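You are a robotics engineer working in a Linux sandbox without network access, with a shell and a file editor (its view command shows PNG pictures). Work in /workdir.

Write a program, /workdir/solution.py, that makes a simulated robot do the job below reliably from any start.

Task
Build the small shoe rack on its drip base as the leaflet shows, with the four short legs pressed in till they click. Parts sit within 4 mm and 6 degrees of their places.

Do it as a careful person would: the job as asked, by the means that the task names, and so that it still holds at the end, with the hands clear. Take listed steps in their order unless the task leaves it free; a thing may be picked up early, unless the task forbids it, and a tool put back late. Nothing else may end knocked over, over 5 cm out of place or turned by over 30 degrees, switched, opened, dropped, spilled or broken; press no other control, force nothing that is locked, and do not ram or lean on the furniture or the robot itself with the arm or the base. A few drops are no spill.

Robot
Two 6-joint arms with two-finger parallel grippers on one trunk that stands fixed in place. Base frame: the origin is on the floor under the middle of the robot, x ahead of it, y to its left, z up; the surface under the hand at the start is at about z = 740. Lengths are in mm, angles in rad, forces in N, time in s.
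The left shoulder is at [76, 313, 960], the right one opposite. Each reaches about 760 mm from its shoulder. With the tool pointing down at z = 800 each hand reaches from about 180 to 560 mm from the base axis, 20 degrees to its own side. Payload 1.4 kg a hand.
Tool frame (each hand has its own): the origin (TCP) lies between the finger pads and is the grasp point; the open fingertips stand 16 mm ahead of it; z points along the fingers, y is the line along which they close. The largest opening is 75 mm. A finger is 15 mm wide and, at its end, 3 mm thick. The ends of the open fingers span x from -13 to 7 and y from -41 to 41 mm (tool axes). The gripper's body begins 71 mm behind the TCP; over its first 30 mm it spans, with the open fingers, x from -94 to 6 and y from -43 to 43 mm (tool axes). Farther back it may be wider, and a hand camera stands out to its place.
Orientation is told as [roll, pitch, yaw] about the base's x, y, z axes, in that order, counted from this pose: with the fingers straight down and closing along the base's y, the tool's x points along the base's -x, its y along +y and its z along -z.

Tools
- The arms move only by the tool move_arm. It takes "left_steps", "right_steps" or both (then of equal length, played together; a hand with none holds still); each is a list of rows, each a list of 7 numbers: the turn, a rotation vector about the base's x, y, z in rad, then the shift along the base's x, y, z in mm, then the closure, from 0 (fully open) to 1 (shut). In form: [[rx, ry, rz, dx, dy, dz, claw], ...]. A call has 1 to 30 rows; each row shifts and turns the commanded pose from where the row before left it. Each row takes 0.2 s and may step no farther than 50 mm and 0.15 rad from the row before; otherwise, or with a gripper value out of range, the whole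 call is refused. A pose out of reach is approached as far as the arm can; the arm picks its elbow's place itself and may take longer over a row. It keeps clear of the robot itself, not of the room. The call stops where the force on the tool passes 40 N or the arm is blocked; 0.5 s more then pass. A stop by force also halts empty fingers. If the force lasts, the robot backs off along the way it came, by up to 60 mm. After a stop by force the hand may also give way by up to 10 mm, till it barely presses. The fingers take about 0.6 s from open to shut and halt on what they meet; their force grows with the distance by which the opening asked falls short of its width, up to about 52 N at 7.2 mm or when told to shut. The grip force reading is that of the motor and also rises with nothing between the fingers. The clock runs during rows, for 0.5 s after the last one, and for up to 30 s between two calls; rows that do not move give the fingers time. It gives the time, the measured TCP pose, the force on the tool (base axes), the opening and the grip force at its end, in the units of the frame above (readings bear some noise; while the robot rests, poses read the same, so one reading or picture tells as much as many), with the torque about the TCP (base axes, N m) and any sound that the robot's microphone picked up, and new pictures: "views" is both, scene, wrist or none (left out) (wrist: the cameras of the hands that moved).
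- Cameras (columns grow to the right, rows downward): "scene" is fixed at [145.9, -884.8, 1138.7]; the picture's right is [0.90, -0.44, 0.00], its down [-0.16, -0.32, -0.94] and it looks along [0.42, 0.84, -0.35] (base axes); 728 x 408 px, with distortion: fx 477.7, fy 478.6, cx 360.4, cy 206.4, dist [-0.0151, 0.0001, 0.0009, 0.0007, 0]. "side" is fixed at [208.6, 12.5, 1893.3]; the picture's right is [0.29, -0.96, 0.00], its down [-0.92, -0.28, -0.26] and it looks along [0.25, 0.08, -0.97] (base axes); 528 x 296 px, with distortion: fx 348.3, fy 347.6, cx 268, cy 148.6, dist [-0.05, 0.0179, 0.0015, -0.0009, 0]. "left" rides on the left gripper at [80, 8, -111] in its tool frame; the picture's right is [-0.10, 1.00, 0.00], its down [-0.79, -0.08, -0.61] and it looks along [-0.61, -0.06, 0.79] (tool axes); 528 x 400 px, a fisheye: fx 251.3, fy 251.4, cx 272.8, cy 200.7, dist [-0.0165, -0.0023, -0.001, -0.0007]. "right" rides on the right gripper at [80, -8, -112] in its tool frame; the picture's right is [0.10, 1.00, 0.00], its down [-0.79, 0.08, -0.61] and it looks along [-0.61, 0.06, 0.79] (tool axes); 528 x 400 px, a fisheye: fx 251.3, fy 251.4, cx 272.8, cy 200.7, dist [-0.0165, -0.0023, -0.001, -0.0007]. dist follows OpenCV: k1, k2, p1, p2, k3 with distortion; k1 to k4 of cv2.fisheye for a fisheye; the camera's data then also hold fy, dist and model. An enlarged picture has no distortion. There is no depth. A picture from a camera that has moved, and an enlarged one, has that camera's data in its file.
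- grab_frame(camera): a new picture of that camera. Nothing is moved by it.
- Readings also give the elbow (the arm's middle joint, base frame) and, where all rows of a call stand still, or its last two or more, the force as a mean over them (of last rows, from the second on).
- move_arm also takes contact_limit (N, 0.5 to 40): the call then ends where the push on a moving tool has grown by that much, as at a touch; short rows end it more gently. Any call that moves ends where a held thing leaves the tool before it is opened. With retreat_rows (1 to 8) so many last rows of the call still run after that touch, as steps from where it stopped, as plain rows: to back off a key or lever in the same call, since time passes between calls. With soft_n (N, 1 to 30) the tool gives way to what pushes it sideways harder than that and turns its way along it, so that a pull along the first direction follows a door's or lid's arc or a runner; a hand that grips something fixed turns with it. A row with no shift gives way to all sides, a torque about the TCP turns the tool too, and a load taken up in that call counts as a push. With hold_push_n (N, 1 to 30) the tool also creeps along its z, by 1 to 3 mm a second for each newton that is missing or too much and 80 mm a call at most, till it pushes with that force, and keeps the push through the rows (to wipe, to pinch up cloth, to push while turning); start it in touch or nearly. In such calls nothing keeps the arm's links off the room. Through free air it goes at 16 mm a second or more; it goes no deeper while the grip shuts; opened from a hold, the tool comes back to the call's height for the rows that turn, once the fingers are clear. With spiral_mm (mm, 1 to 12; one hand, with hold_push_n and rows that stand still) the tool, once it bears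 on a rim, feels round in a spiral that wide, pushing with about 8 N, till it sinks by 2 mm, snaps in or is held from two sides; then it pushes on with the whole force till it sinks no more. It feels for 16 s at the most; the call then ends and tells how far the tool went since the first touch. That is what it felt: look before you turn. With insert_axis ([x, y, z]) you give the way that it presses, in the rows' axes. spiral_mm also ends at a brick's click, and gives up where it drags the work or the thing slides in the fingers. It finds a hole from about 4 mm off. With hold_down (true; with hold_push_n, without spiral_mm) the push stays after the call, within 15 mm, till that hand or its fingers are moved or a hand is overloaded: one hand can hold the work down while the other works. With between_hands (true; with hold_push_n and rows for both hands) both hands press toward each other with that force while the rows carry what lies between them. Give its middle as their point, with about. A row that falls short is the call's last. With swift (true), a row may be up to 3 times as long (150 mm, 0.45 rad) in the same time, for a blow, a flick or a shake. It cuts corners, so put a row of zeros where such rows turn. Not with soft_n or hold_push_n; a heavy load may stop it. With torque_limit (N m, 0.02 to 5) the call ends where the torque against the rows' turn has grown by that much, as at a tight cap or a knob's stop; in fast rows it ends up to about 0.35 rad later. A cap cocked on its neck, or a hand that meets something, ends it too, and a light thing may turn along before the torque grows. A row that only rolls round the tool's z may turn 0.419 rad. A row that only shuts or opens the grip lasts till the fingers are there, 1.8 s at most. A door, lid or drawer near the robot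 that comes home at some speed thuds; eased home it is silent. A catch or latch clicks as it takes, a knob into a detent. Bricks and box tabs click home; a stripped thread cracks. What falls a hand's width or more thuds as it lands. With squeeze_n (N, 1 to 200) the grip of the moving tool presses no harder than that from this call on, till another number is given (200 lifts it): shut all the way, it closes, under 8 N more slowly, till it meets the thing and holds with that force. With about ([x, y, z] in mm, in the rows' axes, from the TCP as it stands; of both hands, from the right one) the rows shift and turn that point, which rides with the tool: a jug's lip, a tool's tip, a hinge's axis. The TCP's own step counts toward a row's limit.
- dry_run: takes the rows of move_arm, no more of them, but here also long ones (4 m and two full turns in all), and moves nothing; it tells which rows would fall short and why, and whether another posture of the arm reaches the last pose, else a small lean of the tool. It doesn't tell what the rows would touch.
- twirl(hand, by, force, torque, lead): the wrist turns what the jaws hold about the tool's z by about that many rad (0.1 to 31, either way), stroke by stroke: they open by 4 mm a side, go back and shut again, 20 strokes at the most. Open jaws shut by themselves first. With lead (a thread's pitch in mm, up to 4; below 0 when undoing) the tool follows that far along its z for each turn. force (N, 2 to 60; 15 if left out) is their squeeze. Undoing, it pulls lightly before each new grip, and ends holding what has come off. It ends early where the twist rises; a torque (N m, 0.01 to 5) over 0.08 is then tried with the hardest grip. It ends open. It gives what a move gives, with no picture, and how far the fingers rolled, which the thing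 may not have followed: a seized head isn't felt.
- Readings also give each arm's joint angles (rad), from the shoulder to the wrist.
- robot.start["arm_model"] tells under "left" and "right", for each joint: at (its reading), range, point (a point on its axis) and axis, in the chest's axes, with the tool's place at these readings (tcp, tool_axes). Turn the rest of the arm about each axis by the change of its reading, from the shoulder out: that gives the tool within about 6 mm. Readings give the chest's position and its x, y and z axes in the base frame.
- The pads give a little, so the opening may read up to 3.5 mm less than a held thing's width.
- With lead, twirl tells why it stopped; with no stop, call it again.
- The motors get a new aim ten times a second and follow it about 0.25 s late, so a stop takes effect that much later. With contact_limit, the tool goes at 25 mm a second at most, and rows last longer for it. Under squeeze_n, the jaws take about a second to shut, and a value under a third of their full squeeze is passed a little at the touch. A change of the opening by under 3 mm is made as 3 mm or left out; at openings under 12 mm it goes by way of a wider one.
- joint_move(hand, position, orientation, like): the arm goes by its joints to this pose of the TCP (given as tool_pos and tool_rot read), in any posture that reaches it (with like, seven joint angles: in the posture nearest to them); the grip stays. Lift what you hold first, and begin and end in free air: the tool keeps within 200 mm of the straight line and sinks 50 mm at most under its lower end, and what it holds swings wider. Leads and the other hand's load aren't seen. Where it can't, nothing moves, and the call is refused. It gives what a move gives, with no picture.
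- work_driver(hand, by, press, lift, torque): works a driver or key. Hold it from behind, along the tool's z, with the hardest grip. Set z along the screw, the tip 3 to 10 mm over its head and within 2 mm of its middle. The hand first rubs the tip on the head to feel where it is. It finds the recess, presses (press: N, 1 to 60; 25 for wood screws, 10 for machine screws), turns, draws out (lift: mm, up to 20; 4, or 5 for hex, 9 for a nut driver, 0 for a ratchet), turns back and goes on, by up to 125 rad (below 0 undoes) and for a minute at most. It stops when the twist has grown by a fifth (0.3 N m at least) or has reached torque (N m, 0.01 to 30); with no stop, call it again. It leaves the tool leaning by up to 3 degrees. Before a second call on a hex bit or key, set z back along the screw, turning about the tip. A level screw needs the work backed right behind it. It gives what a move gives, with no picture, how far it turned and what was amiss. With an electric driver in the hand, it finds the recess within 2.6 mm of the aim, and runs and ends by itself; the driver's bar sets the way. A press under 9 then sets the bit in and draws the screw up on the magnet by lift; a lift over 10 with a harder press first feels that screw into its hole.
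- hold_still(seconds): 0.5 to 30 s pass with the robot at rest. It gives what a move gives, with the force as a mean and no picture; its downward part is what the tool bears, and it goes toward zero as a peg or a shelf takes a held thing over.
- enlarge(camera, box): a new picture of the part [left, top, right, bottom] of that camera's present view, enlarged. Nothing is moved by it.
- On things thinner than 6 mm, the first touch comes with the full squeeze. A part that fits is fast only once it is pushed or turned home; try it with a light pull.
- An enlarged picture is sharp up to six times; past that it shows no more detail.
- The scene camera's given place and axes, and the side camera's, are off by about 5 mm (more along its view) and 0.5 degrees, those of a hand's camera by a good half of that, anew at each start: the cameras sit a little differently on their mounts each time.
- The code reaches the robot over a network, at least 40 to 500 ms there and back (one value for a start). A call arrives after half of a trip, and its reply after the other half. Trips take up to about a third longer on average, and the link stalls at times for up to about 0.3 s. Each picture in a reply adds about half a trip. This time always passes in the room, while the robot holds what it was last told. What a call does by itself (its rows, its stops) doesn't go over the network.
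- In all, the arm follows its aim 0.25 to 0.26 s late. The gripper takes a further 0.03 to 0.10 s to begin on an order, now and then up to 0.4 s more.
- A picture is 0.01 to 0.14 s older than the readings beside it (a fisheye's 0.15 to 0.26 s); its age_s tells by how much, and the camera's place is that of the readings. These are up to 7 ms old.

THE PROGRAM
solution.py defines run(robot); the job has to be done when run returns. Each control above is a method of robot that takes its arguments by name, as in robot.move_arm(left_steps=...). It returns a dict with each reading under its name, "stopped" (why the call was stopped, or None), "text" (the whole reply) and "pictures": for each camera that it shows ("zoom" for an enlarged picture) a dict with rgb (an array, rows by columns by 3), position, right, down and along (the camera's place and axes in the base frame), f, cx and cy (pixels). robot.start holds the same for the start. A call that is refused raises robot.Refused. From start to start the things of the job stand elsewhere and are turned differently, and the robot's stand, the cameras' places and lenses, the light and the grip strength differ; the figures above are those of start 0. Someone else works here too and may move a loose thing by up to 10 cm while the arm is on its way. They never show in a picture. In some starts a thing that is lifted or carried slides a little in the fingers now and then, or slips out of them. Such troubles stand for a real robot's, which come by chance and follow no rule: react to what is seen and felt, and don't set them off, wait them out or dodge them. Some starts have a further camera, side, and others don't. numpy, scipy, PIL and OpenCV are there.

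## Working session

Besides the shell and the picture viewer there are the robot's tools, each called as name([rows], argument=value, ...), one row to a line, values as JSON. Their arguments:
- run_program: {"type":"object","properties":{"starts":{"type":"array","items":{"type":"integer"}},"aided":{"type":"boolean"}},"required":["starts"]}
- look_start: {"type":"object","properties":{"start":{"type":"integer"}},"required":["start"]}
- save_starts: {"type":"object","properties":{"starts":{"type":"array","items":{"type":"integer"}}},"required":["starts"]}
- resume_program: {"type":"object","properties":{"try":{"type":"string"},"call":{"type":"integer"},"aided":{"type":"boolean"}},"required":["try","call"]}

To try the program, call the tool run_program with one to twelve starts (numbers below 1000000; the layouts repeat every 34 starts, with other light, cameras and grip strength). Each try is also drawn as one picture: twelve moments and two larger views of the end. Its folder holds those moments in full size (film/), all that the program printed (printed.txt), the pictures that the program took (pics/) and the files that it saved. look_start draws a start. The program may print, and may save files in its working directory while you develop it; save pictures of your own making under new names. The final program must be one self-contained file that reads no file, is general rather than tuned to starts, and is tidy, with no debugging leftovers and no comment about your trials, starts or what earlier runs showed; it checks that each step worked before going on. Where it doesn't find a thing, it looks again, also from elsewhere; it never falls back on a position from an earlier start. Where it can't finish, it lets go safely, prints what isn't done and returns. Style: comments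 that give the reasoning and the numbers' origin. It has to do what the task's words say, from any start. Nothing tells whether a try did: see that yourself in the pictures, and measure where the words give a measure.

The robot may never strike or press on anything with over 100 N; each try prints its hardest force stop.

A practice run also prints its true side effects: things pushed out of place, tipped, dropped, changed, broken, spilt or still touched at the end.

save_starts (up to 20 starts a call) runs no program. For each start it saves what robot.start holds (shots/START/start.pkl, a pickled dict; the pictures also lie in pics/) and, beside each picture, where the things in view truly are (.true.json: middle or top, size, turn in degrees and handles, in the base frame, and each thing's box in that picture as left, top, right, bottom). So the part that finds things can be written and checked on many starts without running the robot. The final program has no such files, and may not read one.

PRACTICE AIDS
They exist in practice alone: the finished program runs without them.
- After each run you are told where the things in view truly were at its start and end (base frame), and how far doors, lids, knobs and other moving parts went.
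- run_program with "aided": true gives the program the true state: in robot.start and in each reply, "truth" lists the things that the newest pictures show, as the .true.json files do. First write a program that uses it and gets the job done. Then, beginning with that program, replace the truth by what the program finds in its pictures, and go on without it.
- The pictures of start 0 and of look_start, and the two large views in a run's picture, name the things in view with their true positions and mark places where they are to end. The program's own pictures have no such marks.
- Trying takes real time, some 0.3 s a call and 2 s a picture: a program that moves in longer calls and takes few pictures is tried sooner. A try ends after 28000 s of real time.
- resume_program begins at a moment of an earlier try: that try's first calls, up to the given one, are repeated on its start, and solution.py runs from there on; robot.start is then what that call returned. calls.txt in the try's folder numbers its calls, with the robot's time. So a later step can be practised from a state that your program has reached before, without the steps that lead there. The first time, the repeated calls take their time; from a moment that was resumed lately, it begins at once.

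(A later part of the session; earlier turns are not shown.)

```bash
cd /workdir; cat src/c_vision.py
```

```text
# ------------------------------------------------------------------------------------------------
# Seeing: the shapes' edges are fitted to the pictures' edges.
# ------------------------------------------------------------------------------------------------
class Body:
    """A thing with a pose in its parent's axes (in the robot's, with no parent).

    Fits move `rel`, held toward `home` by the standard deviations in `sigma`.
    """

    def __init__(self, kind, shape=None, parent=None, rel=None, sigma=None):
        self.kind, self.shape = kind, shape
        self.put(parent, np.eye(4) if rel is None else rel, np.zeros(6) if sigma is None else sigma)

    def put(self, parent, rel, sigma):
        self.parent, self.rel, self.home, self.sigma = parent, rel.copy(), rel.copy(), sigma

    @property
    def pose(self):
        return self.rel if self.parent is None else self.parent.pose @ self.rel

    def chain(self):
        return [self] + ([] if self.parent is None else self.parent.chain())


class View:
    """One picture, and the body that stands for its camera."""
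    NOISE = 1.2   # grey levels per pixel: weaker slopes are grain
    CLEAR = 4.0   # a slope of this size counts as half a sure edge

    def __init__(self, picture, eye):
        self.lens, self.eye = picture, eye
        self.image = cv2.GaussianBlur(picture["rgb"].astype(np.float32), (0, 0), 0.7)
        self.model = picture.get("model")
        self.focal = np.array([picture["f"], picture.get("fy", picture["f"])])
        self.middle = np.array([picture["cx"], picture["cy"]])
        self.size = np.array(self.image.shape[1::-1])
        self.maps = {}

    def pixels(self, c):
        """Pixel places of points given in the camera's axes."""
        if self.model == "fisheye":
            off = np.hypot(c[..., 0], c[..., 1]) + 1e-9
            angle = np.arctan2(off, c[..., 2])
            flat = c[..., :2] * (angle * np.polyval(np.r_[self.lens["dist"][::-1], 1], angle**2) / off)[..., None]
        else:
            flat = c[..., :2] / np.maximum(c[..., 2:], 1e-3)
        return flat * self.focal + self.middle

    def rays(self, pixels):
        flat = (pixels - self.middle) / self.focal
        if self.model != "fisheye":
            return unit(np.c_[flat, np.ones(len(flat))])
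        angle = bent = norm(flat) + 1e-9
        for _ in range(5):
            angle = bent / np.polyval(np.r_[self.lens["dist"][::-1], 1], angle**2)
        return np.c_[flat * (np.sin(angle) / bent)[:, None], np.cos(angle)]

    def shows(self, c, pixels, border=3):
        inside = ((pixels > border) & (pixels < self.size - 1 - border)).all(-1) & (c[..., 2] > 10)
        if self.model == "fisheye":  # outside about 1.03 focal lengths the picture is black
            inside &= norm((pixels - self.middle) / self.focal) < 1.02
        return inside

    def edges_across(self, pixels, normals, reach):
        """Offsets (px) and sureness of the clearest edges along each normal."""
        steps = np.arange(-reach - 2, reach + 3)[None, :, None]
        line = pixels[:, None] + steps * normals[:, None]
        along = (normals[:, ::-1] * [-1, 1])[:, None]
        colour = np.mean([cv2.remap(self.image, (line + k * along).astype(np.float32), None, cv2.INTER_LINEAR,
                                    borderMode=cv2.BORDER_REPLICATE) for k in (-2, -1, 0, 1, 2)], 0)
        slope = norm(colour[:, 2:] - colour[:, :-2]) / 2
        a, b, c = slope[:, :-2], slope[:, 1:-1], slope[:, 2:]
        peak = np.where((b >= a) & (b > c), np.maximum(b - self.NOISE, 0), 0)
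        offset = np.arange(-reach, reach + 1) + 0.5 * (a - c) / np.minimum(a - 2 * b + c, -1e-6)
        best = np.argsort(-peak, 1)[:, :3 + reach // 6]
        peak = np.take_along_axis(peak, best, 1)
        return np.take_along_axis(offset, best, 1) * (peak > 0), peak / (peak + self.CLEAR)

    def edge_score(self, pixels, normals, blur):
        """How much of an edge across these normals lies within about `blur` px of these places."""
        if blur not in self.maps:
            gx, gy = (cv2.Sobel(self.image, -1, *d, scale=1 / 8) for d in ((1, 0), (0, 1)))
            xx, xy, yy = (gx * gx).sum(2), (gx * gy).sum(2), (gy * gy).sum(2)
            way, slope = 0.5 * np.arctan2(2 * xy, xx - yy), np.maximum(np.sqrt(xx + yy) - self.NOISE, 0)
            sure = slope / (slope + 2 * self.CLEAR)
            disc = cv2.getStructuringElement(cv2.MORPH_ELLIPSE, (2 * (blur // 2) + 1,) * 2)
            self.maps[blur] = np.array([cv2.GaussianBlur(cv2.dilate(
                sure * np.maximum(np.cos(2 * (way - k * np.pi / 8)), 0) ** 4, disc), (0, 0), blur / 2)
                for k in range(8)], np.float32)
        way = np.round(np.arctan2(normals[..., 1], normals[..., 0]) * 8 / np.pi).astype(int) % 8
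        at = np.clip(pixels + 0.5, 0, self.size - 1).astype(int)
        return self.maps[blur][way, at[..., 1], at[..., 0]]


class Samples:
    """The edge samples of some bodies that a view should show, with all hidden ones left out."""

    def __init__(self, view, bodies, others):
        self.view, self.bodies = view, bodies
        eye, parts = view.eye.pose, []
        for body in bodies:
            T = body.pose
            place = body.shape.outline(apply(inv(T), eye[:3, 3]))
            parts.append(np.c_[apply(T, place), body.shape.edges[:, 3:6] @ T[:3, :3].T, place,
                               body.shape.edges[:, 7:], np.full(len(place), len(parts))])
        rows = np.concatenate(parts)
        c = apply(inv(eye), rows[:, :3])
        rows = rows[view.shows(c, view.pixels(c))]
        for body in others:
            back = inv(body.pose)
            hidden = body.shape.hides(apply(back, eye[:3, 3]), apply(back, rows[:, :3]))
            if body.kind == "hand" and body in bodies:
                hidden &= rows[:, 11] != bodies.index(body)
            rows = rows[~hidden]
        c = apply(inv(eye), rows[:, :3])
        self.local, self.owner, self.pixels = rows[:, 6:9], rows[:, 11].astype(int), view.pixels(c)
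        along = (view.pixels(c + 0.05 * rows[:, 3:6] @ eye[:3, :3]) - self.pixels) / 0.05
        self.normals = unit(along)[:, ::-1] * [-1, 1]
        # Samples closer together than 5 px see the same piece of edge and share its weight.
        self.weight = rows[:, 10] * np.minimum(norm(along) * rows[:, 9] / 5, 1)

    def motion(self, free):
        """Pixel places now, and their change with the twists of the free bodies (n x 2 x 6 each)."""
        world = np.zeros((len(self.local), 3))
        for k, body in enumerate(self.bodies):
            world[self.owner == k] = apply(body.pose, self.local[self.owner == k])
        eye = self.view.eye.pose
        c = apply(inv(eye), world)
        pixels = self.view.pixels(c)
        by_shift = np.stack([self.view.pixels(c + 0.01 * row) - pixels for row in eye[:3, :3]], 2) / 0.01
        blocks = []
        for body in free:
            T = body.pose
            rides = np.array([body in b.chain() for b in self.bodies], float)[self.owner]
            sign = (rides - (body in self.view.eye.chain()))[:, None, None]
            by_turn = np.cross((world - T[:3, 3])[:, None], by_shift)
            blocks.append(sign * np.concatenate([by_shift @ T[:3, :3], by_turn @ T[:3, :3]], 2) * body.sigma)
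        return pixels, np.concatenate(blocks, 2)


def strain(free):
    """How far the bodies lie from their homes, in standard deviations."""
    return np.concatenate([untwist(inv(b.home) @ b.rel) / np.where(b.sigma > 0, b.sigma, np.inf) for b in free])


def nudge(free, step):
    for body, part in zip(free, step.reshape(-1, 6)):
        body.rel = body.rel @ twist(part * body.sigma)


def refine(sets, free, reach, widths):
    """Gauss-Newton steps that draw each sample to the edges near it, with a shrinking catch width (px).

    Returns the information matrix of the free twists, in units of their standard deviations.
    """
    found = []
    for s in sets:
        pixels = s.motion(free)[0]
        found.append((pixels, *s.view.edges_across(pixels, s.normals, reach)))
    for width in widths:
        H, g = np.eye(6 * len(free)), -strain(free)
        for s, (start, offset, sure) in zip(sets, found):
            pixels, J = s.motion(free)
            J = (J * s.normals[:, :, None]).sum(1)
            miss = offset - ((pixels - start) * s.normals).sum(1)[:, None]
            pull = sure * np.exp(-0.5 * (miss / width) ** 2)
            total = pull.sum(1) + 0.05
            weight = s.weight * pull.max(1) / max(width, 1.0) ** 2
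            H += J.T @ (J * weight[:, None])
            g += J.T @ (weight * (pull * miss).sum(1) / total)
        nudge(free, np.linalg.solve(H, g))
    return H


def agreement(sets, within=1.0):
    """For each body: the weight of its samples that lie on an edge, and the weight of all of them."""
    result = {}
    for s in sets:
        offset, sure = s.view.edges_across(s.motion(s.bodies[:1])[0], s.normals, 2)
        hit = (np.minimum(3 * sure, 1) * np.exp(-0.5 * (offset / within) ** 2)).max(1) * s.weight
        for k, body in enumerate(s.bodies):
            result[body] = result.get(body, 0) + np.array([hit[s.owner == k].sum(), s.weight[s.owner == k].sum()])
    return result


def search(samples, free, tries=3, blur=3, limit=3.0):
    """Starting points for a fit: the best places on a grid over the three ways in which the free
    bodies, within `limit` standard deviations, move the samples the most."""
    pixels, J = samples.motion(free)
    keep = np.argsort(-samples.weight * np.random.default_rng(0).random(len(pixels)))[:350]
    pixels, J, normals, weight = pixels[keep], J[keep], samples.normals[keep], samples.weight[keep]
    across = (J * normals[:, :, None]).sum(1) * np.sqrt(weight / weight.sum())[:, None]
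    size, ways = np.linalg.svd(across, full_matrices=False)[1:]
    counts = np.minimum(np.ceil(limit * size[:3] / (0.6 * blur)), [20, 16, 6]).astype(int)
    grid = np.array(list(itertools.product(*(np.linspace(-limit, limit, 2 * n + 1) * (n > 0) for n in counts))))
    grid = grid[norm(grid) <= limit * 1.1]
    moves = (J @ ways[:3].T).astype(np.float32)
    score = np.concatenate([
        samples.view.edge_score(pixels + np.einsum("nij,gj->gni", moves, part), normals, blur) @ weight
        for part in np.array_split(grid, 1 + len(grid) // 1000)])
    score *= np.exp(-0.015 * (grid**2).sum(1))
    starts = []
    for _ in range(min(tries, len(grid))):
        best = grid[score.argmax()]
        starts.append(best @ ways[:3])
        score[norm((grid - best) * size[:3]) < 1.5 * blur] = -1
    return starts


def scatter(sets, free, count=100, catch=5.0):
    """Parallel edges can hold a fit in a wrong place. This starts many fits at once, on a linear model,
    from places about `catch` px around the present one, and gives the step to the best of them."""
    rng, parts = np.random.default_rng(0), []
    for s in sets:
        pixels, J = s.motion(free)
        keep = np.argsort(-s.weight * rng.random(len(pixels)))[:400]
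        offset, sure = s.view.edges_across(pixels[keep], s.normals[keep], 22)
        parts.append(((J * s.normals[:, :, None]).sum(1)[keep], offset, np.minimum(3 * sure, 1), s.weight[keep]))
    J, offset, sure, weight = (np.concatenate(part).astype(np.float32) for part in zip(*parts))
    now, one = strain(free), np.eye(6 * len(free))
    room = np.linalg.inv(one / 1.5**2 + J.T @ (J * weight[:, None]) / weight.sum() / catch**2)
    steps = rng.normal(size=(count, len(one))) @ np.linalg.cholesky(room).T * np.linspace(0, 1, count)[:, None] ** 0.3
    for width in (3.0, 2.2, 1.6, 1.2, 1.0, 1.0, None):
        miss = offset - (steps @ J.T).astype(np.float32)[..., None]
        pull = sure * np.exp(-0.5 * (miss / (width or 1.0)) ** 2)
        hold = weight * pull.max(2)
        if width is None:
            return steps[np.argmax(hold.sum(1) - ((now + steps) ** 2).sum(1))]
        g = (hold * (pull * miss).sum(2) / (pull.sum(2) + 0.05)) @ J / width**2 - now - steps
        steps = steps + np.linalg.solve(one + (J.T * hold[:, None]) @ J / width**2, g[..., None])[..., 0]


def locate(views, bodies, others, free, tries=3, blur=3, rounds=2):
    """Moves the free bodies so that the edges of `bodies` fit the views; `others` may hide them."""
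    def sets():
        return [s for s in (Samples(view, bodies, others) for view in views) if len(s.weight) > 5]

    seen = sets()
    if seen and tries:
        begin, results = [b.rel for b in free], []
        for start in search(max(seen, key=lambda s: s.weight.sum()), free, tries, blur):
            nudge(free, start)
            refine(seen, free, 2 * blur + 1, (blur, 0.8 * blur, 0.6 * blur, 0.4 * blur, 1.0))
            merit = sum(hit for hit, _ in agreement(seen).values()) - (strain(free) ** 2).sum()
            results.append((merit, [b.rel for b in free]))
            for body, rel in zip(free, begin):
                body.rel = rel
        for body, rel in zip(free, max(results, key=lambda r: r[0])[1]):
            body.rel = rel
        seen = sets()
    for _ in range(rounds if seen else 0):
        nudge(free, scatter(seen, free))
        refine(seen, free, 4, (1.5, 1.2))
    seen = sets()
    return (refine(seen, free, 3, (1.2, 1.0, 0.8, 0.8)), agreement(seen))[::-1]
```

```bash
cd /workdir; cat src/d_arm.py
```

```text
# ------------------------------------------------------------------------------------------------
# Moving: the readings are off by some mm and degrees, and the joints are soft and have friction.
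# ------------------------------------------------------------------------------------------------
class Trouble(Exception):
    """A step didn't go as it was meant to."""


class Calibration:
    """Learns from each look where the tool truly is for given joint readings (a Gaussian process).

    The error is the sum of offsets in the joints, in the room's axes and in the tool's axes, of a
    part that changes smoothly with the posture, and of a small one that holds only near here and now.
    """
    JOINTS = np.array([0.7, 0.7, 0.7, 2, 2, 2]) * DEG
    ROOM, TOOL = spread(4, 4, 4, 2, 2, 2), spread(2, 2, 2, 1, 1, 1)
    SMOOTH, LOCAL = spread(1.5, 1.5, 1.5, 0.4, 0.4, 0.4), spread(0.8, 0.8, 0.8, 0.2, 0.2, 0.2)
    KEEP = 60  # looks

    def __init__(self, side):
        self.side, self.looks = side, []
        self.solve()

    def features(self, frames):
        R = frames[-1][..., :3, :3]
        tool = np.block([[R, 0 * R], [0 * R, R]])
        room = np.broadcast_to(np.diag(self.ROOM), tool.shape)
        return np.concatenate([jacobian(frames) * self.JOINTS, room, tool * self.TOOL], -1)

    def likeness(self, q, age):
        """Covariance of the smooth and the local part between these postures and the looks'."""
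        apart, ages = cdist(q, self.q, "sqeuclidean"), np.arange(len(self.q))[::-1]
        return (np.exp(-apart / 1.0)[..., None] * self.SMOOTH**2
                + np.exp(-apart / 0.1 - abs(np.reshape(age, (-1, 1)) - ages) / 4)[..., None] * self.LOCAL**2)

    def covariance(self, q, age):
        blocks = np.einsum("abi,ij->aibj", self.likeness(q, age), np.eye(6)).reshape(6 * len(q), 6 * len(self.q))
        return blocks + self.features(arm_frames(q, self.side)).reshape(-1, 18) @ self.F.T

    def solve(self):
        n = len(self.looks)
        self.q = np.array([look[0] for look in self.looks]).reshape(n, 6)
        self.F = self.features(arm_frames(self.q, self.side)).reshape(-1, 18)
        K = self.covariance(self.q, np.arange(n)[::-1])
        for k, look in enumerate(self.looks):
            K[6 * k:6 * k + 6, 6 * k:6 * k + 6] += look[2]
        self.inverse = np.linalg.inv(K)
        self.weights = self.inverse @ np.ravel([look[1] for look in self.looks])

    def add(self, q, true, covariance):
        """A look: the tool's true pose, and its covariance as a twist in the tool's axes."""
        axes = np.kron(np.eye(2), true[:3, :3])
        noise = axes @ covariance @ axes.T + np.diag(spread(0.2, 0.2, 0.2, 0.06, 0.06, 0.06) ** 2)
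        self.looks = self.looks[1 - self.KEEP:] + [(q, way(forward(q, self.side), true), noise)]
        self.solve()

    def error(self, q, frames):
        near = (self.likeness(q.reshape(-1, 6), 0) * self.weights.reshape(-1, 6)).sum(1)
        return self.features(frames) @ (self.F.T @ self.weights) + near.reshape(q.shape)

    def true(self, q):
        frames = arm_frames(q, self.side)
        return moved(frames[-1], self.error(q, frames))

    def joints(self, T, rounds=4):
        """The readings at which the tool truly has these poses."""
        q = inverse(T, self.side)
        for _ in range(rounds):
            q = inverse(moved(T, -self.error(q, arm_frames(q, self.side))), self.side)
        return q

    def doubt(self, q):
        """Standard deviations of the tool's true pose, as a twist in its own axes."""
        frames = arm_frames(q, self.side)
        F, k = self.features(frames), self.covariance(q[None], 0)
        C = F @ F.T + np.diag(self.SMOOTH**2 + self.LOCAL**2) - k @ self.inverse @ k.T
        axes = np.kron(np.eye(2), frames[-1][:3, :3])
        return np.sqrt(np.diag(axes.T @ C @ axes))


class Arm:
    """One arm with its hand and camera. Poses given to it and taken from it are true ones."""
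    # From hysteresis loops and from presses on the table: the part of a command that friction
    # swallows (rad), and the joints' stiffness (N mm per rad).
    FRICTION = np.array([4, 13, 8.5, 7, 7.5, 7]) / 1000
    STIFFNESS = np.array([80, 80, 80, 40, 10, 10]) * 1000.0
    # Swings of the command, in units of FRICTION, that die away and leave each joint amid its play.
    SHAKE = np.outer([1.7, 1.7, -1.45, -1.45, 1.2, 1.2, -1, -1, 0.8, 0.8, -0.6, -0.6, 0], [1, 1, -1, 1, 1, 1])

    def __init__(self, robot, side):
        self.robot, self.side, self.calibration = robot, side, Calibration(side)
        self.hand = Body("hand")
        self.eye = Body("eye", None, self.hand, MOUNT[side], spread(1.6, 1.6, 3.5, 0.3, 0.3, 0.3))
        self.grip = Body("grip", None, self.hand)  # how the held part has shifted between the pads
        self.held, self.opening = None, 75.0
        self.take_in(robot.start)
        self.command, self.bias, self.play = forward(self.q, side), np.zeros(6), np.zeros(6)

    def take_in(self, reply):
        self.reply, self.q = reply, inverse(read_pose(reply, self.side), self.side)
        self.width = reply[self.side + "_grip_width"]
        self.hand.shape = HandShape(self.width)
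        self.hand.put(None, self.calibration.true(self.q), self.calibration.doubt(self.q))

    @property
    def pose(self):
        return self.hand.rel

    def balls(self, q, opening=None):
        """The forearm, the hand and what it holds as balls, for a stack of joint angles."""
        tool = hand_balls(self.width if opening is None else opening)
        if self.held is not None and self.held.kind != "base":
            part = self.held.shape.balls
            tool = np.r_[tool, np.c_[apply(self.grip.rel @ self.held.rel, part[:, :3]), part[:, 3]]]
        forearm = np.array([[0, 0, 0, 50], [80, 0, 60, 40], [160, 0, 60, 40], [245, 0, 60, 50]], float)
        return np.concatenate([placed(self.calibration.true(q), tool), placed(arm_frames(q, self.side)[2], forearm)], 1)

    def send(self, angles):
        """Plays these commanded joint angles, one a row; rows that would be too long are split."""
        rows = []
        for T in forward(np.array(angles), self.side):
            step = way(self.command, T)
            n = int(max(norm(step[:3]) / 49, norm(step[3:]) / 0.145)) + 1
            rows += [[*(step[3:] / n).tolist(), *(step[:3] / n).tolist(), 1 - self.opening / 75.5]] * n
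            self.command = T
        self.heard = ""
        while rows:
            rows, now = rows[30:], rows[:30]
            self.take_in(self.robot.move_arm(**{self.side + "_steps": now}))
            self.heard += self.reply["text"]
            if self.reply["stopped"]:
                self.command, self.bias, self.play = forward(self.q, self.side), np.zeros(6), np.zeros(6)
                raise Trouble(f"the {self.side} arm was stopped: {self.reply['stopped']}")

    def lead(self, q, force):
        """The command's lead over q that makes the tool push with this force."""
        return jacobian(arm_frames(q, self.side))[:3].T @ np.array(force, float) / self.STIFFNESS

    def follow(self, path, force=(0, 0, 0), learn=0.6, rest=1):
        """Goes through these joint angles. Each joint's command leads by its friction, in the way that
        it moves; what is still missing at the end goes into the bias, by the share `learn`."""
        angles, before = [], self.q
        for q in path:
            self.play = np.clip(self.play + (q - before) / 0.0015, -1, 1)
            angles.append(q + self.bias + self.play * self.FRICTION + self.lead(q, force))
            before = q
        self.send(angles + angles[-1:] * rest)
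        if learn and norm(way(forward(path[-1], self.side), forward(self.q, self.side))[:3]) > 25:
            self.relax()
            raise Trouble(f"the {self.side} arm fell short")
        self.bias += learn * abs(self.play) * np.clip(path[-1] - self.q, -0.03, 0.03)

    def line(self, T, step=8.0, **how):
        """Moves the tool straight to T, by `step` mm a row."""
        v = way(self.pose, T)
        n = int(max(norm(v[:3]), 200 * norm(v[3:])) / step) + 1
        shares = np.arange(1, n + 1)[:, None] / n
        self.follow(self.calibration.joints(moved(np.tile(self.pose, (n, 1, 1)), shares * v)), **how)

    def shake(self, T, force=(0, 0, 0), learn=1.0, size=1.0):
        q = self.calibration.joints(T)
        self.send(q + self.bias + self.lead(q, force) + size * self.SHAKE * self.FRICTION)
        self.play = np.zeros(6)
        self.bias += learn * np.clip(q - self.q, -0.03, 0.03)

    def miss(self, T, points):
        """How far (level, upright) these points of the tool's axes are from where T would have them."""
        off = apply(T, points) - apply(self.pose, points)
        return norm(off[:, :2]).max(), abs(off[:, 2]).max()

    def settle(self, T, points=((0, 0, 0),), within=0.8, tries=3):
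        """Comes to rest at T in free air."""
        for _ in range(tries):
            level, upright = self.miss(T, points)
            if level < within and upright < 3 * within:
                break
            self.shake(T)

    def set_opening(self, opening):
        self.opening = opening
        self.send([inverse(self.command, self.side)] * 4)

    def relax(self):
        """Takes away the push by commanding the place where the arm is."""
        self.play = np.zeros(6)
        start = inverse(self.command, self.side)
        self.send(np.linspace(start, self.q + self.bias, 4)[1:])


def placed(poses, balls):
    """Balls given in a thing's axes, in the robot's axes for each of a stack of its poses."""
    middles = balls[:, :3] @ poses[:, :3, :3].transpose(0, 2, 1) + poses[:, None, :3, 3]
    return np.concatenate([middles, np.broadcast_to(balls[:, 3:], middles.shape[:2] + (1,))], 2)
```

```bash
cd /workdir; cat src/e_plan.py
```

```text
# ------------------------------------------------------------------------------------------------
# Planning: which hand takes which part by which grip, and by which way it gets there.
# ------------------------------------------------------------------------------------------------
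FAR = 30.0      # mm: gaps wider than this aren't told apart
MARGIN = 7.0    # mm between each open finger and the part


def clearance(balls, bodies, others=()):
    """For each set of balls in a stack, the least gap to the table, the bodies and other balls."""
    points, radii = balls[..., :3], balls[..., 3]
    gaps = np.minimum(points[..., 2] - TABLE - radii, FAR)
    low, high = (points - radii[..., None]).min(1), (points + radii[..., None]).max(1)
    for body in bodies:
        T, shape = body.pose, body.shape
        middle, half = apply(T, (shape.low + shape.high) / 2), abs(T[:3, :3]) @ (shape.high - shape.low) / 2
        rows = np.flatnonzero(((low < middle + half + FAR) & (high > middle - half - FAR)).all(1))
        local = apply(inv(T), points[rows])
        i, j = np.nonzero(norm(np.maximum(np.maximum(shape.low - local, local - shape.high), 0)) - radii[rows] < FAR)
        for k in range(0, len(i), 20000):
            a, b = i[k:k + 20000], j[k:k + 20000]
            gaps[rows[a], b] = np.minimum(gaps[rows[a], b], shape.distance(local[a, b]) - radii[rows[a], b])
    if len(others):
        reach = others[:, 3:] + FAR
        for k in np.flatnonzero(((low < (others[:, :3] + reach).max(0)) & (high > (others[:, :3] - reach).min(0))).all(1)):
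            gaps[k] = np.minimum(gaps[k], (cdist(points[k], others[:, :3]) - others[:, 3]).min(1) - radii[k])
    return gaps.min(1)


def stand_gap(q):
    """The hand's gap to the room that the robot keeps it out of: its stand and the arm's foot.

    The sizes are those at which dry_run reports the robot's body; they hold to about 8 mm.
    """
    hand = np.array([[87, 0, -120, 10], [-3, -12, 8, 9], [-3, 12, 8, 9], [-44, 0, -166, 25]]
                    + [[x, y, -76, 21] for x in (-78, -10) for y in (-30, 30)], float)
    x, y, z, radius = np.moveaxis(placed(forward(q, "left"), hand), 2, 0)
    foot = arm_foot("left")
    blocks = np.array([[x - 175, z - 861], [np.hypot(x - foot[0], y - foot[1]) - 65, z - 1040]])
    gaps = np.hypot(*np.maximum(blocks, 0).swapaxes(0, 1)) + np.minimum(blocks.max(1), 0)
    return (gaps.min(0) - radius).min(1)


def posture_cost(q):
    """Grows as joints near their ends and the hand nears the stand: no room is left there to correct."""
    room = np.minimum(q - JOINT_LOW, JOINT_HIGH - q)
    good, cost = room.min(-1) > 0.04, np.full(q.shape[:-1], np.inf)
    q, room = q[good], room[good]
    cost[good] = (((0.12 / (room + 0.05)) ** 2).sum(1) + 0.3 * q[:, 4] ** 2 + 0.05 * q[:, 5] ** 2
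                  + gap_cost(stand_gap(q) / 2.5))
    return cost


def gap_cost(gap):
    """A gap of 3 mm is about what the hand may be off by after a look."""
    return np.where(gap > 3, (4 / np.maximum(gap - 1, 1)) ** 2, np.inf)


def make_grips(kind):
    """The tool's poses in a part's axes, and how little each is liked.

    The fingers close across the part and lean along it. A lean of 20 to 40 degrees lays the longest
    line of the part on the pads, and lets the camera see the part's end.
    """
    grips = []
    for lean in range(-60, 81, 10):
        liking = ((lean - 30) / 45) ** 2
        if kind in ("leg", "post"):
            length, depths = (LEG, (9, 18)) if kind == "leg" else (POST, (20, 36))
            grips += [(pose(aim(0, lean * DEG), [0, 0, length - s]), liking + 0.5 * (s < 12)) for s in depths]
        elif kind == "rod" and -20 <= lean <= 60:
            grips += [(pose(aim(90 * DEG, lean * DEG), [0, y, 0]) @ shift(0, 0, -3), liking + (y / 40) ** 2)
                      for y in (-45, -20, 0)]
        elif kind == "bar" and -30 <= lean <= 60:
            grips += [(pose(aim(k * 90 * DEG, lean * DEG), [0, k * y, 27]), liking + (y / 40) ** 2)
                      for y in (-40, -20, 0, 20) for k in (-1, 1)]
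        elif kind == "handle" and -20 <= lean <= 60:
            grips += [(pose(rot_y(side * DEG) @ aim(90 * DEG, lean * DEG), [0, y, HOOP_TOP]),
                       liking + (y / 45) ** 2 + (side / 60) ** 2) for y in (-35, 0, 35) for side in range(-60, 61, 15)]
        elif kind == "base" and 0 <= lean <= 60:  # a boss, by the fingertips, which stay above the rim
            grips += [(pose(aim(yaw * DEG, lean * DEG), [SOCKET_X, y, 26]) @ shift(0, 0, -9), liking)
                      for y in (-SOCKET_Y, SOCKET_Y) for yaw in range(0, 360, 20)]
    return np.array([g for g, _ in grips]), np.array([liking for _, liking in grips])


def make_twins(kind):
    """The changes of a part's axes that leave it looking the same."""
    spins = np.arange(24) * 15 * DEG
    if kind in ("leg", "post"):
        flip = pose(rot_x(np.pi), [0, 0, LEG if kind == "leg" else POST])
        return np.array([end @ pose(rot_z(a)) for end in (np.eye(4), flip) for a in spins])
    if kind == "rod":
        return np.array([pose(rot_z(end) @ rot_y(a)) for end in (0, np.pi) for a in spins])
    return np.array([pose(rot_z(end)) for end in ((0,) if kind == "bar" else (0, np.pi))])


GRIPS = {kind: make_grips(kind) for kind in WIDTH}
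TWINS = {kind: make_twins(kind) for kind in WIDTH}
LIFT = {"base": 0, "bar": 36, "leg": 34, "post": 34, "rod": 26, "handle": 34}  # out of a socket, and 12 mm more


def reach_table(arm, kind, place, grips, bodies=None):
    """For each grip, the cost of holding a part at `place` and of lifting it from there, and the twin of
    `place` that gives it. Without bodies, only the joints count."""
    tools = (place @ TWINS[kind])[:, None] @ grips
    cost = np.full(tools.shape[:2], np.inf)
    q = inverse(tools, arm.side)
    near = (tools[..., 2, 2] < 0.3) & (np.minimum(q - JOINT_LOW, JOINT_HIGH - q)[..., [0, 1, 3, 4, 5]].min(-1) > -0.25)
    if near.any():
        cost[near] = sum(posture_cost(arm.calibration.joints(raised(tools[near], z), 2)) for z in (0, LIFT[kind])) / 2
    good = np.isfinite(cost)
    if bodies is not None and good.any():
        balls = placed(tools[good], hand_balls(WIDTH[kind] + 2 * MARGIN))
        cost[good] += gap_cost(np.minimum(clearance(balls, bodies), clearance(balls + [0, 0, 20, 0], bodies)))
    return cost.min(0), place @ TWINS[kind][cost.argmin(0)]


def crowding(kind):
    """For each grip, a cost for taking up the half of the part that the other hand needs in a handover."""
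    balls = placed(GRIPS[kind][0], hand_balls(WIDTH[kind]))
    along = balls[..., 1] if kind in ("handle", "rod", "bar") else SHAPES[kind].high[2] / 2 - balls[..., 2]
    return np.maximum((along + balls[..., 3]).max(1) + 6, 0) / 10


def meeting_poses(side):
    """Tool poses in the free room before the chest, where both hands reach with ease."""
    return np.array([pose(aim(-SIDE[side] * yaw * DEG, tilt * DEG) @ rot_z(roll * DEG), [x, y, z])
                     for x, y, z in ((330, 0, 960), (420, 0, 960), (330, 0, 1060), (420, 0, 1060))
                     for yaw in range(0, 91, 15) for tilt in range(15, 106, 15) for roll in range(-105, 106, 15)])


def plan_handover(giver, taker, kind, grip, wanted, bodies):
    """The giver holds a part by `grip`; `wanted` is what each grip would cost the taker afterward.
    Returns the cost, the giver's pose, and the part's twin and the grip for the taker."""
    grips, opening = GRIPS[kind][0], WIDTH[kind] + 2 * MARGIN
    choice = [k for k in np.argsort(wanted + crowding(kind))[:24] if np.isfinite(wanted[k])]
    pairs = np.array(list(itertools.product(range(len(TWINS[kind])), choice)), int).reshape(-1, 2)
    relative = inv(grip) @ TWINS[kind][pairs[:, 0]] @ grips[pairs[:, 1]]
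    balls = np.r_[hand_balls(WIDTH[kind]), hand_balls(opening)[:52]]
    cost = wanted[pairs[:, 1]]
    for width in (WIDTH[kind], opening):  # lifted by 2 m, the table doesn't count
        gap = clearance(placed(raised(relative, 2000), hand_balls(width)), [], balls + [0, 0, 2000, 0])
        cost = cost + gap_cost(gap - 3) / 2
    best = [k for k in np.argsort(cost)[:150] if np.isfinite(cost[k])]
    meetings = meeting_poses(giver.side)
    own = posture_cost(giver.calibration.joints(meetings, 2))
    meetings, own = meetings[own < 1.5], own[own < 1.5]
    total = own[:, None] + cost[best] + posture_cost(inverse(meetings[:, None] @ relative[best], taker.side))
    results = []
    for i, j in zip(*np.unravel_index(np.argsort(total, None)[:60], total.shape)):
        tools = meetings[i] @ relative[best[j]] @ np.array([np.eye(4), shift(0, 0, -45)])
        mine, theirs = giver.calibration.joints(meetings[i:i + 1]), taker.calibration.joints(tools)
        fixed, moving = giver.balls(mine, opening), taker.balls(theirs, opening)
        room = min(clearance(fixed, bodies).min(), clearance(moving, bodies).min(),
                   clearance(moving[:, -6:], [], fixed[0]).min(), clearance(fixed[:, -6:], [], moving[0]).min())
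        if room > 20:
            twin, k = pairs[best[j]]
            results.append((own[i] + cost[best[j]] + posture_cost(theirs).mean(), meetings[i], TWINS[kind][twin], grips[k]))
            if len(results) > 5:
                break
    return min(results, key=lambda r: r[0], default=(np.inf,))


def plan_route(arm, goal, bodies, other):
    """Corners (joint angles) of a free way from where the arm is to `goal`: the shortest through some
    poses above and behind both ends, checked leg by leg."""
    start, rng = arm.q, np.random.default_rng(0)
    ends = arm.calibration.true(np.array([start, goal]))
    poses = [moved(T, np.r_[up * EZ - back * unit((T[:3, 3] - arm_foot(arm.side)) * [1, 1, 0]), 0, 0, 0])
             for T in ends for up, back in ((25, 0), (60, 0), (110, 0), (25, 40), (70, 70), (150, 50), (200, 120))]
    poses += [T @ shift(0, 0, -back) for T in ends for back in (40, 100)]
    nodes = arm.calibration.joints(np.array(poses))
    share = rng.random((40, 1))
    between = start + share * (goal - start) + rng.normal([0, -0.3, -0.1, 0, 0, 0], [0.2, 0.25, 0.3, 0.4, 0.2, 0.3], (40, 6))
    nodes = np.r_[[start, goal], np.clip(np.r_[nodes, between], JOINT_LOW + 0.03, JOINT_HIGH - 0.03)]
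    fixed = other.balls(other.q[None])[0]

    def gaps(q):
        balls = arm.balls(q)
        load = balls[:, len(hand_balls(0)):-4]  # the robot's body doesn't reach past x = 150
        return np.minimum(np.minimum(clearance(balls, bodies, fixed), stand_gap(q) - 6),
                          (load[..., 0] - load[..., 3]).min(1, initial=np.inf) - 150)

    levers = np.array([500, 500, 400, 250, 200, 130])  # mm that the hand moves for one rad of each joint
    tight = gaps(nodes[:2])
    for wanted in (20, 11, 4):
        lengths, checked = cdist(nodes * levers, nodes * levers) + 40, set()
        for _ in range(150):
            before = dijkstra(lengths, indices=0, return_predecessors=True)[1]
            if before[1] < 0:
                break
            route = [1]
            while route[0]:
                route.insert(0, before[route[0]])
            for a, b in zip(route, route[1:]):
                if (a, b) not in checked:
                    q = np.linspace(nodes[a], nodes[b], 2 + int(lengths[a, b] / 14))
                    needed = np.minimum((tight - 1.5 + wanted / 130 * cdist(q * levers, nodes[:2] * levers)).min(1), wanted)
                    if (gaps(q) < needed).any():
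                        lengths[a, b] = lengths[b, a] = 0
                        break
                    checked.add((a, b))
            else:
                return nodes[route]
    raise Trouble(f"no free way for the {arm.side} arm")


def eased(arm, corners):
    """Rows along the corners that start and end each leg gently, so that no corner is cut."""
    path = []
    for a, b in zip(corners, corners[1:]):
        balls = arm.balls(np.linspace(a, b, 6))[..., :3]
        length, done = max(norm(np.diff(balls, axis=0)).max(1).sum(), 1e-3), 0.0
        while done < length:
            done += min(7 + 0.7 * done, 5 + 0.45 * (length - done), 45)
            path.append(a + (b - a) * min(done / length, 1))
    return path
```

```bash
cd /workdir; cat src/g_job.py
```

```text
# ------------------------------------------------------------------------------------------------
# The job.
# ------------------------------------------------------------------------------------------------
BASE_SEAT, BAR_DEPTH = 8.0, 20.0
STANDING = spread(1, 1, 0, 0, 0, 0.3)      # a thing on the table, from one look to the next
IN_PADS = spread(1.5, 0.3, 1.5, 0.4, 1.5, 0.4)  # a held part can shift and turn only along the pads
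DEPTH = {"leg": BOSS_TOP - BASE_SEAT, "post": BAR_DEPTH, "handle": BAR_DEPTH, "bar": BAR_DEPTH, "rod": 12.0}
TIPS = {"leg": [[0, 0, 0]], "post": [[0, 0, 0]], "rod": [[0, -SOCKET_X, 0], [0, SOCKET_X, 0]],
        "bar": [[0, -SOCKET_Y, 0], [0, SOCKET_Y, 0]], "handle": [[0, -SOCKET_Y, 0], [0, SOCKET_Y, 0]]}
PLAY = {"leg": spread(0.2, 0.2, 0.5, 0.7, 0.7, 0), "post": spread(0.6, 0.6, 0.5, 1.5, 1.5, 0),
        "bar": spread(1.5, 1.5, 0.7, 0.7, 1.5, 0.7), "rod": spread(1, 2, 0.7, 0.3, 0, 0.3),
        "handle": spread(1.5, 1.5, 0.7, 0.7, 2, 0.7)}


class Slot:
    """A place in the rack. It follows the parts that carry it, as they were last seen."""

    def __init__(self, kind, base, x, y, under=()):
        self.kind, self.base, self.x, self.y, self.under, self.part = kind, base, x, y, under, None

    @property
    def carriers(self):
        return [slot.part for slot in self.under]

    def pose(self):
        base, under = self.base.pose, [slot.part.pose if slot.part else slot.pose() for slot in self.under]
        if self.kind == "leg":
            return base @ shift(self.x, self.y, BASE_SEAT)
        if self.kind in ("post", "handle"):
            y = self.y * np.sign(under[0][:3, 1] @ base[:3, 1])
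            return pose(rot_z(yaw_of(under[0])), apply(under[0], [0, y, BAR_HEIGHT - BAR_DEPTH]))
        if self.kind == "bar":  # its pockets face the middle
            tops = [T[:3, 3] + T[:3, 2] * (LEG if slot.kind == "leg" else POST) for T, slot in zip(under, self.under)]
            ends, along = np.array(tops) - BAR_DEPTH * EZ, -np.sign(self.x) * base[:3, 1]
        else:
            ends = np.array([apply(T, [0, self.y * np.sign(T[:3, 1] @ base[:3, 1]), POCKET_FLOOR + ROD_R]) for T in under])
            along = base[:3, 0]
        along = (ends[1] - ends[0]) * np.sign((ends[1] - ends[0]) @ along)
        return pose(rot_z(np.arctan2(-along[0], along[1])), ends.mean(0))


def rack_slots(base):
    """All places, as the leaflet's steps 2 to 8."""
    ends, sides = (-SOCKET_X, SOCKET_X), (-SOCKET_Y, SOCKET_Y)
    pegs = [Slot("leg", base, x, y) for x in ends for y in sides]
    steps = [pegs]
    for tier in range(2):
        bars = [Slot("bar", base, x, 0, [peg for peg in pegs if peg.x == x]) for x in ends]
        rods = [Slot("rod", base, 0, y, bars) for y in (-POCKET_PITCH, 0, POCKET_PITCH)]
        pegs = [Slot("post", base, bar.x, y, [bar]) for bar in bars for y in sides]
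        steps += [bars, rods, [Slot("handle", base, bar.x, 0, [bar]) for bar in bars] if tier else pegs]
    return steps


class Job:
    def __init__(self, robot):
        self.robot, self.things, self.steps = robot, [], []
        self.arms = [Arm(robot, side) for side in SIDE]
        for arm in self.arms:  # the fingers in the start's picture tell how the camera sits on its mount
            locate([View(robot.start["pictures"][arm.side], arm.eye)], [arm.hand], [], [arm.eye])
            arm.eye.put(arm.hand, arm.eye.rel, np.zeros(6))

    def other(self, arm):
        return self.arms[arm is self.arms[0]]

    def obstacles(self, *but):
        return [b for b in self.things if b not in but and not any(arm.hand in b.chain() for arm in self.arms)]

    # -- looking ---------------------------------------------------------------------------------
    def look(self, arm, focus=(), close=()):
        """Fits the hand, what it holds and the things in `focus` to a new picture, and to an enlarged one
        of each set of points in `close`. Returns for each thing the share of its edges that were found."""
        views = [View(self.robot.grab_frame(camera=arm.side)["pictures"][arm.side], arm.eye)]
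        things = [b for b in self.things if len(b.shape.edges)]
        screens, world = things + [a.hand for a in self.arms], [b for b in things if b is not arm.held]
        arm.hand.sigma = 1.5 * arm.calibration.doubt(arm.q)
        locate(views, world, screens, [arm.hand], blur=6 if arm.hand.sigma[3:].max() > 2 * DEG else 3)
        loose = list(focus) + [arm.grip] * (arm.held is not None)
        for body in loose:
            locate(views, [b for b in things if body in b.chain()], screens, [body], tries=2)
        free = [arm.hand] + loose + [b for b in world if b.parent is None and b not in loose]
        score, information = locate(views, things, screens, free, tries=0)
        for points in close:
            pixels = views[0].pixels(apply(inv(arm.eye.pose), points()))
            half = np.clip(np.ptp(pixels, axis=0).max() / 2 + 30, 55, 190)
            middle = np.clip((pixels.min(0) + pixels.max(0)) / 2, half, views[0].size - half)
            box = np.r_[middle - half, middle + half].astype(int).tolist()
            views.append(View(self.robot.enlarge(camera=arm.side, box=box)["pictures"]["zoom"], arm.eye))
        if len(views) > 1:
            information = locate(views, things, screens, free, tries=0)[1]
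        for body in free[1:]:
            body.home = body.rel
        covariance = 4 * np.linalg.inv(information)[:6, :6] * np.outer(arm.hand.sigma, arm.hand.sigma)
        arm.calibration.add(arm.q, arm.hand.rel, covariance)
        self.views, self.screens = views, screens
        return {body: hit / max(total, 1e-6) for body, (hit, total) in score.items() if total > 4}

    # -- moving ----------------------------------------------------------------------------------
    def go(self, arm, T):
        corners = plan_route(arm, arm.calibration.joints(T), self.obstacles(), self.other(arm))
        arm.follow(eased(arm, corners), rest=2)

    def park(self, arm):
        k = SIDE[arm.side]
        T = pose(aim(k * 10 * DEG, 30 * DEG), [350, k * 430, 1040])
        if norm(way(arm.pose, T)[:3]) > 40:
            self.go(arm, T)

    def stand_off(self, arm, T, bodies):
        """The nearest pose above or behind T that is well clear of the bodies, with a free line to T."""
        balls, results = hand_balls(arm.opening), []
        for direction in (EZ, -T[:3, 2], unit(EZ - T[:3, 2]), unit(-T[:3, 2] * [1, 1, 0] + 0.2 * EZ)):
            line = np.array([shift(*(d * direction)) @ T for d in range(0, 121, 8)])
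            gaps, cost = clearance(placed(line, balls), bodies), posture_cost(arm.calibration.joints(line))
            for k in range(3, len(line)):
                results.append((cost[k] - min(gaps[1:k].min(), 6) - min(gaps[k], 15) / 2 + 0.1 * k, len(results), line[k]))
        return min(results)[2]

    # -- picking and placing ---------------------------------------------------------------------
    def grasp(self, arm, part, twin, grip):
        kind, other = part.kind, self.other(arm)
        if abs(arm.opening - WIDTH[kind] - 2 * MARGIN) > 2:
            arm.set_opening(WIDTH[kind] + 2 * MARGIN)
        handed = other.held is part
        T = part.pose @ twin @ grip
        self.go(arm, T @ shift(0, 0, -45) if handed else self.stand_off(arm, T, self.obstacles()))
        seen = self.look(arm, [other.grip if handed else part])
        if seen.get(part, 0) < 0.3:
            raise Trouble(f"the {kind} isn't where it was")
        T = part.pose @ twin @ grip
        arm.line(T, step=6)
        arm.settle(T, within=1.2)
        arm.set_opening(0)
        if abs(arm.width - WIDTH[kind] + 1.5) > 3.5:
            raise Trouble(f"the fingers missed the {kind}")
        slip = untwist(inv(arm.pose) @ part.pose @ twin @ grip) * [1, 0, 1, 0, 1, 0]
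        arm.grip.put(arm.hand, twist(slip), IN_PADS)
        part.put(arm.grip, inv(grip), np.zeros(6))
        arm.held = part

    def let_go(self, arm, parent, sigma, place=None):
        part = arm.held
        place = part.pose if place is None else place
        arm.relax()
        arm.set_opening(WIDTH[part.kind] + 2 * MARGIN)
        arm.held = None
        part.put(parent, place if parent is None else inv(parent.pose) @ place, sigma)

    def withdraw(self, arm):
        arm.line(self.stand_off(arm, arm.pose, self.obstacles()), step=6)

    def pick(self, arm, part, twin, grip):
        self.park(self.other(arm))
        self.grasp(arm, part, twin, grip)
        arm.line(raised(arm.pose, LIFT[part.kind]), step=5)

    def in_hand(self, arm):
        """The tool's pose in the held part's axes."""
        return inv(arm.grip.rel @ arm.held.rel)

    def hand_over(self, giver, meeting, twin, grip):
        part, taker = giver.held, self.other(giver)
        self.go(giver, meeting)
        self.look(giver)
        self.grasp(taker, part, twin, grip)
        giver.held = None
        giver.set_opening(WIDTH[part.kind] + 2 * MARGIN)
        giver.line(giver.pose @ shift(0, 0, -45))
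        self.park(giver)

    def insert(self, arm, slot, twin):
        part, kind = arm.held, slot.kind
        tips = apply(inv(twin), TIPS[kind])

        def tool(height):
            return raised(slot.pose() @ twin, height) @ inv(arm.grip.rel @ part.rel)

        def height():
            return (arm.pose - tool(0))[2, 3]

        def ends():
            return np.r_[apply(part.pose, tips), apply(slot.pose(), np.add(TIPS[kind], [0, 0, DEPTH[kind]])),
                         arm.pose[None, :3, 3]]

        self.go(arm, tool(DEPTH[kind] + 14))
        self.look(arm, slot.carriers)
        for attempt in range(4):
            for _ in range(3):
                points = apply(inv(self.in_hand(arm)), tips)
                arm.line(tool(DEPTH[kind] + 8), step=4)
                arm.settle(tool(DEPTH[kind] + 8), points, within=1.5, tries=1)
                self.look(arm, slot.carriers, [ends])
                if arm.miss(tool(0), points)[0] < 3:
                    break
            arm.settle(tool(DEPTH[kind] + 7), points)
            arm.line(tool(DEPTH[kind] - 9), step=2, learn=0)
            if height() < DEPTH[kind] - 4:
                arm.line(tool(-2), step=3, learn=0)
            for push in (3, 5, 7):
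                before = height()
                arm.shake(tool(max(before - 3, 0)), (0, 0, -push), learn=0)
                if height() < 1 and before - height() < 2.5:
                    break
            if height() < DEPTH[kind] - 8:
                break
            arm.relax()
            self.look(arm, slot.carriers, [ends])
        else:
            raise Trouble(f"the {kind} doesn't go in")
        if kind == "leg":
            for push in (10, 14, 18, 21):
                arm.line(arm.pose, force=(0, 0, -push), learn=0, rest=3)
                if "snap" in arm.heard:
                    break
        arm.relax()
        self.look(arm, slot.carriers, [ends])
        self.let_go(arm, slot.base, PLAY[kind], raised(slot.pose(), height()))
        slot.part = part
        self.withdraw(arm)
        part.sigma = part.sigma + spread(0, 0, 3, 0, 0, 0)
        self.look(arm, [part] + slot.carriers)
        print('PLACED', kind, untwist(inv(slot.pose()) @ part.pose) * [1, 1, 1, 57, 57, 57], (inv(self.base.pose) @ part.pose)[:3, 3])

    # -- choosing --------------------------------------------------------------------------------
    def fill(self, slot):
        kind, (grips, liking) = slot.kind, GRIPS[slot.kind]
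        used = [s.part for step in self.steps for s in step]
        parts = [b for b in self.things if b.kind == kind and b not in used]
        bodies = self.obstacles()
        there = {arm: reach_table(arm, kind, slot.pose(), grips, bodies)[0] + liking for arm in self.arms}
        here = {(arm, part): reach_table(arm, kind, part.pose, grips, bodies) for arm in self.arms for part in parts}
        plans = [(cost[k] + there[arm][k], arm, part, k, None) for (arm, part), (cost, _) in here.items()
                 for k in [np.argmin(cost + there[arm])]]
        if min(p[0] for p in plans) > 6 and kind != "bar":
            tried, crowd = set(), crowding(kind)
            for cost, arm, part, k in sorted(((c + liking[k], arm, part, k) for (arm, part), (cost, _) in here.items()
                                              for k, c in enumerate(cost) if np.isfinite(c)), key=lambda p: p[0] + crowd[p[3]]):
                if (arm, k) not in tried and len(tried) < 8:
                    tried.add((arm, k))
                    plan = plan_handover(arm, self.other(arm), kind, grips[k], there[self.other(arm)], bodies)
                    plans.append((cost + plan[0] + 3, arm, part, k, plan[1:]))
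        if min(p[0] for p in plans) > 9 and kind == "bar":
            if self.turn_bar(here, there, min(p[0] for p in plans)):
                return self.fill(slot)
        cost, arm, part, k, handover = min(plans, key=lambda p: p[0])
        self.note(kind, cost, arm.side, grips[k], handover)
        if not np.isfinite(cost):
            raise Trouble(f"no hand can bring a {kind} to its place")
        self.pick(arm, part, inv(part.pose) @ here[arm, part][1][k], grips[k])
        if handover:
            self.hand_over(arm, *handover)
            arm = self.other(arm)
        cost, place = reach_table(arm, kind, slot.pose(), self.in_hand(arm)[None], self.obstacles())
        self.insert(arm, slot, inv(slot.pose()) @ place[0])

    def note(self, *a):
        pass

    def free_spots(self, part, keep_clear=()):
        """Places on the table, well clear of all else, where a bar may be stood."""
        front = self.front + 12
        spots = np.array([on_table(x, y, yaw * DEG) for x in np.arange(front, 620, 25) for y in range(-425, 426, 25)
                          for yaw in range(0, 360, 15)])
        balls = placed(spots, np.array([[0, y, 32, 11] for y in np.linspace(-70, 70, 6)]))
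        good = balls[:, :, 0].min(1) >= front
        spots, balls = spots[good], balls[good]
        balls[..., 2] += 0
        bodies = [b for b in self.obstacles(part) if b.parent is None] + list(keep_clear)
        flat = [Body("", block_shape(([*b.shape.low[:2], 0], [*b.shape.high[:2], 100])), None, b.pose) for b in bodies]
        return spots[clearance(balls, flat) > 18]

    def turn_bar(self, here, there, limit):
        """Stands a bar somewhere else, such that a hand can then bring it to its place."""
        grips, liking = GRIPS["bar"]
        results = []
        for part in {part for _, part in here}:
            spots, bodies = self.free_spots(part), self.obstacles(part)

            def rough(arm, costs):
                best = np.argsort(costs)[np.isfinite(np.sort(costs))][:24:2]
                if not len(best):
                    return np.full(len(spots), np.inf)
                return (posture_cost(inverse(spots[:, None] @ grips[best], arm.side)) + costs[best]).min(1)

            total = (np.min([rough(arm, here[arm, part][0] + liking) for arm in self.arms], 0)
                     + np.min([rough(arm, there[arm]) for arm in self.arms], 0))
            for k in np.argsort(total)[:60:6]:
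                if np.isfinite(total[k]):
                    at = {arm: reach_table(arm, "bar", spots[k], grips, bodies)[0] for arm in self.arms}
                    after = min((at[arm] + there[arm]).min() for arm in self.arms)
                    for arm in self.arms:
                        first = here[arm, part][0] + liking + at[arm]
                        if after < limit - 2:
                            results.append((first.min() + after, arm, part, first.argmin(), spots[k]))
        cost, arm, part, k, spot = min(results, key=lambda r: r[0], default=(np.inf,) * 5)
        if not np.isfinite(cost):
            return False
        self.note("turn bar", cost, arm.side, grips[k], spot)
        self.pick(arm, part, np.eye(4), grips[k])
        self.stand(arm, spot)
        return True

    def stand(self, arm, spot):
        self.go(arm, raised(spot, 36) @ self.in_hand(arm))
        self.look(arm)
        arm.line(raised(spot, 5) @ self.in_hand(arm), step=5)
        arm.settle(raised(spot, 5) @ self.in_hand(arm), within=2)
        arm.line(raised(spot, -3) @ self.in_hand(arm), step=2.5, learn=0)
        part = arm.held
        self.let_go(arm, None, STANDING, on_table(*part.pose[:2, 3], yaw_of(part.pose)))
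        self.withdraw(arm)
        self.look(arm, [part])

    def build(self):
        self.steps = self.steps or rack_slots(self.base)
        for step in self.steps:
            for slot in sorted(step, key=lambda s: -s.pose()[0, 3]):
                if slot.part is None:
                    self.fill(slot)
        for arm in self.arms:
            self.park(arm)
```

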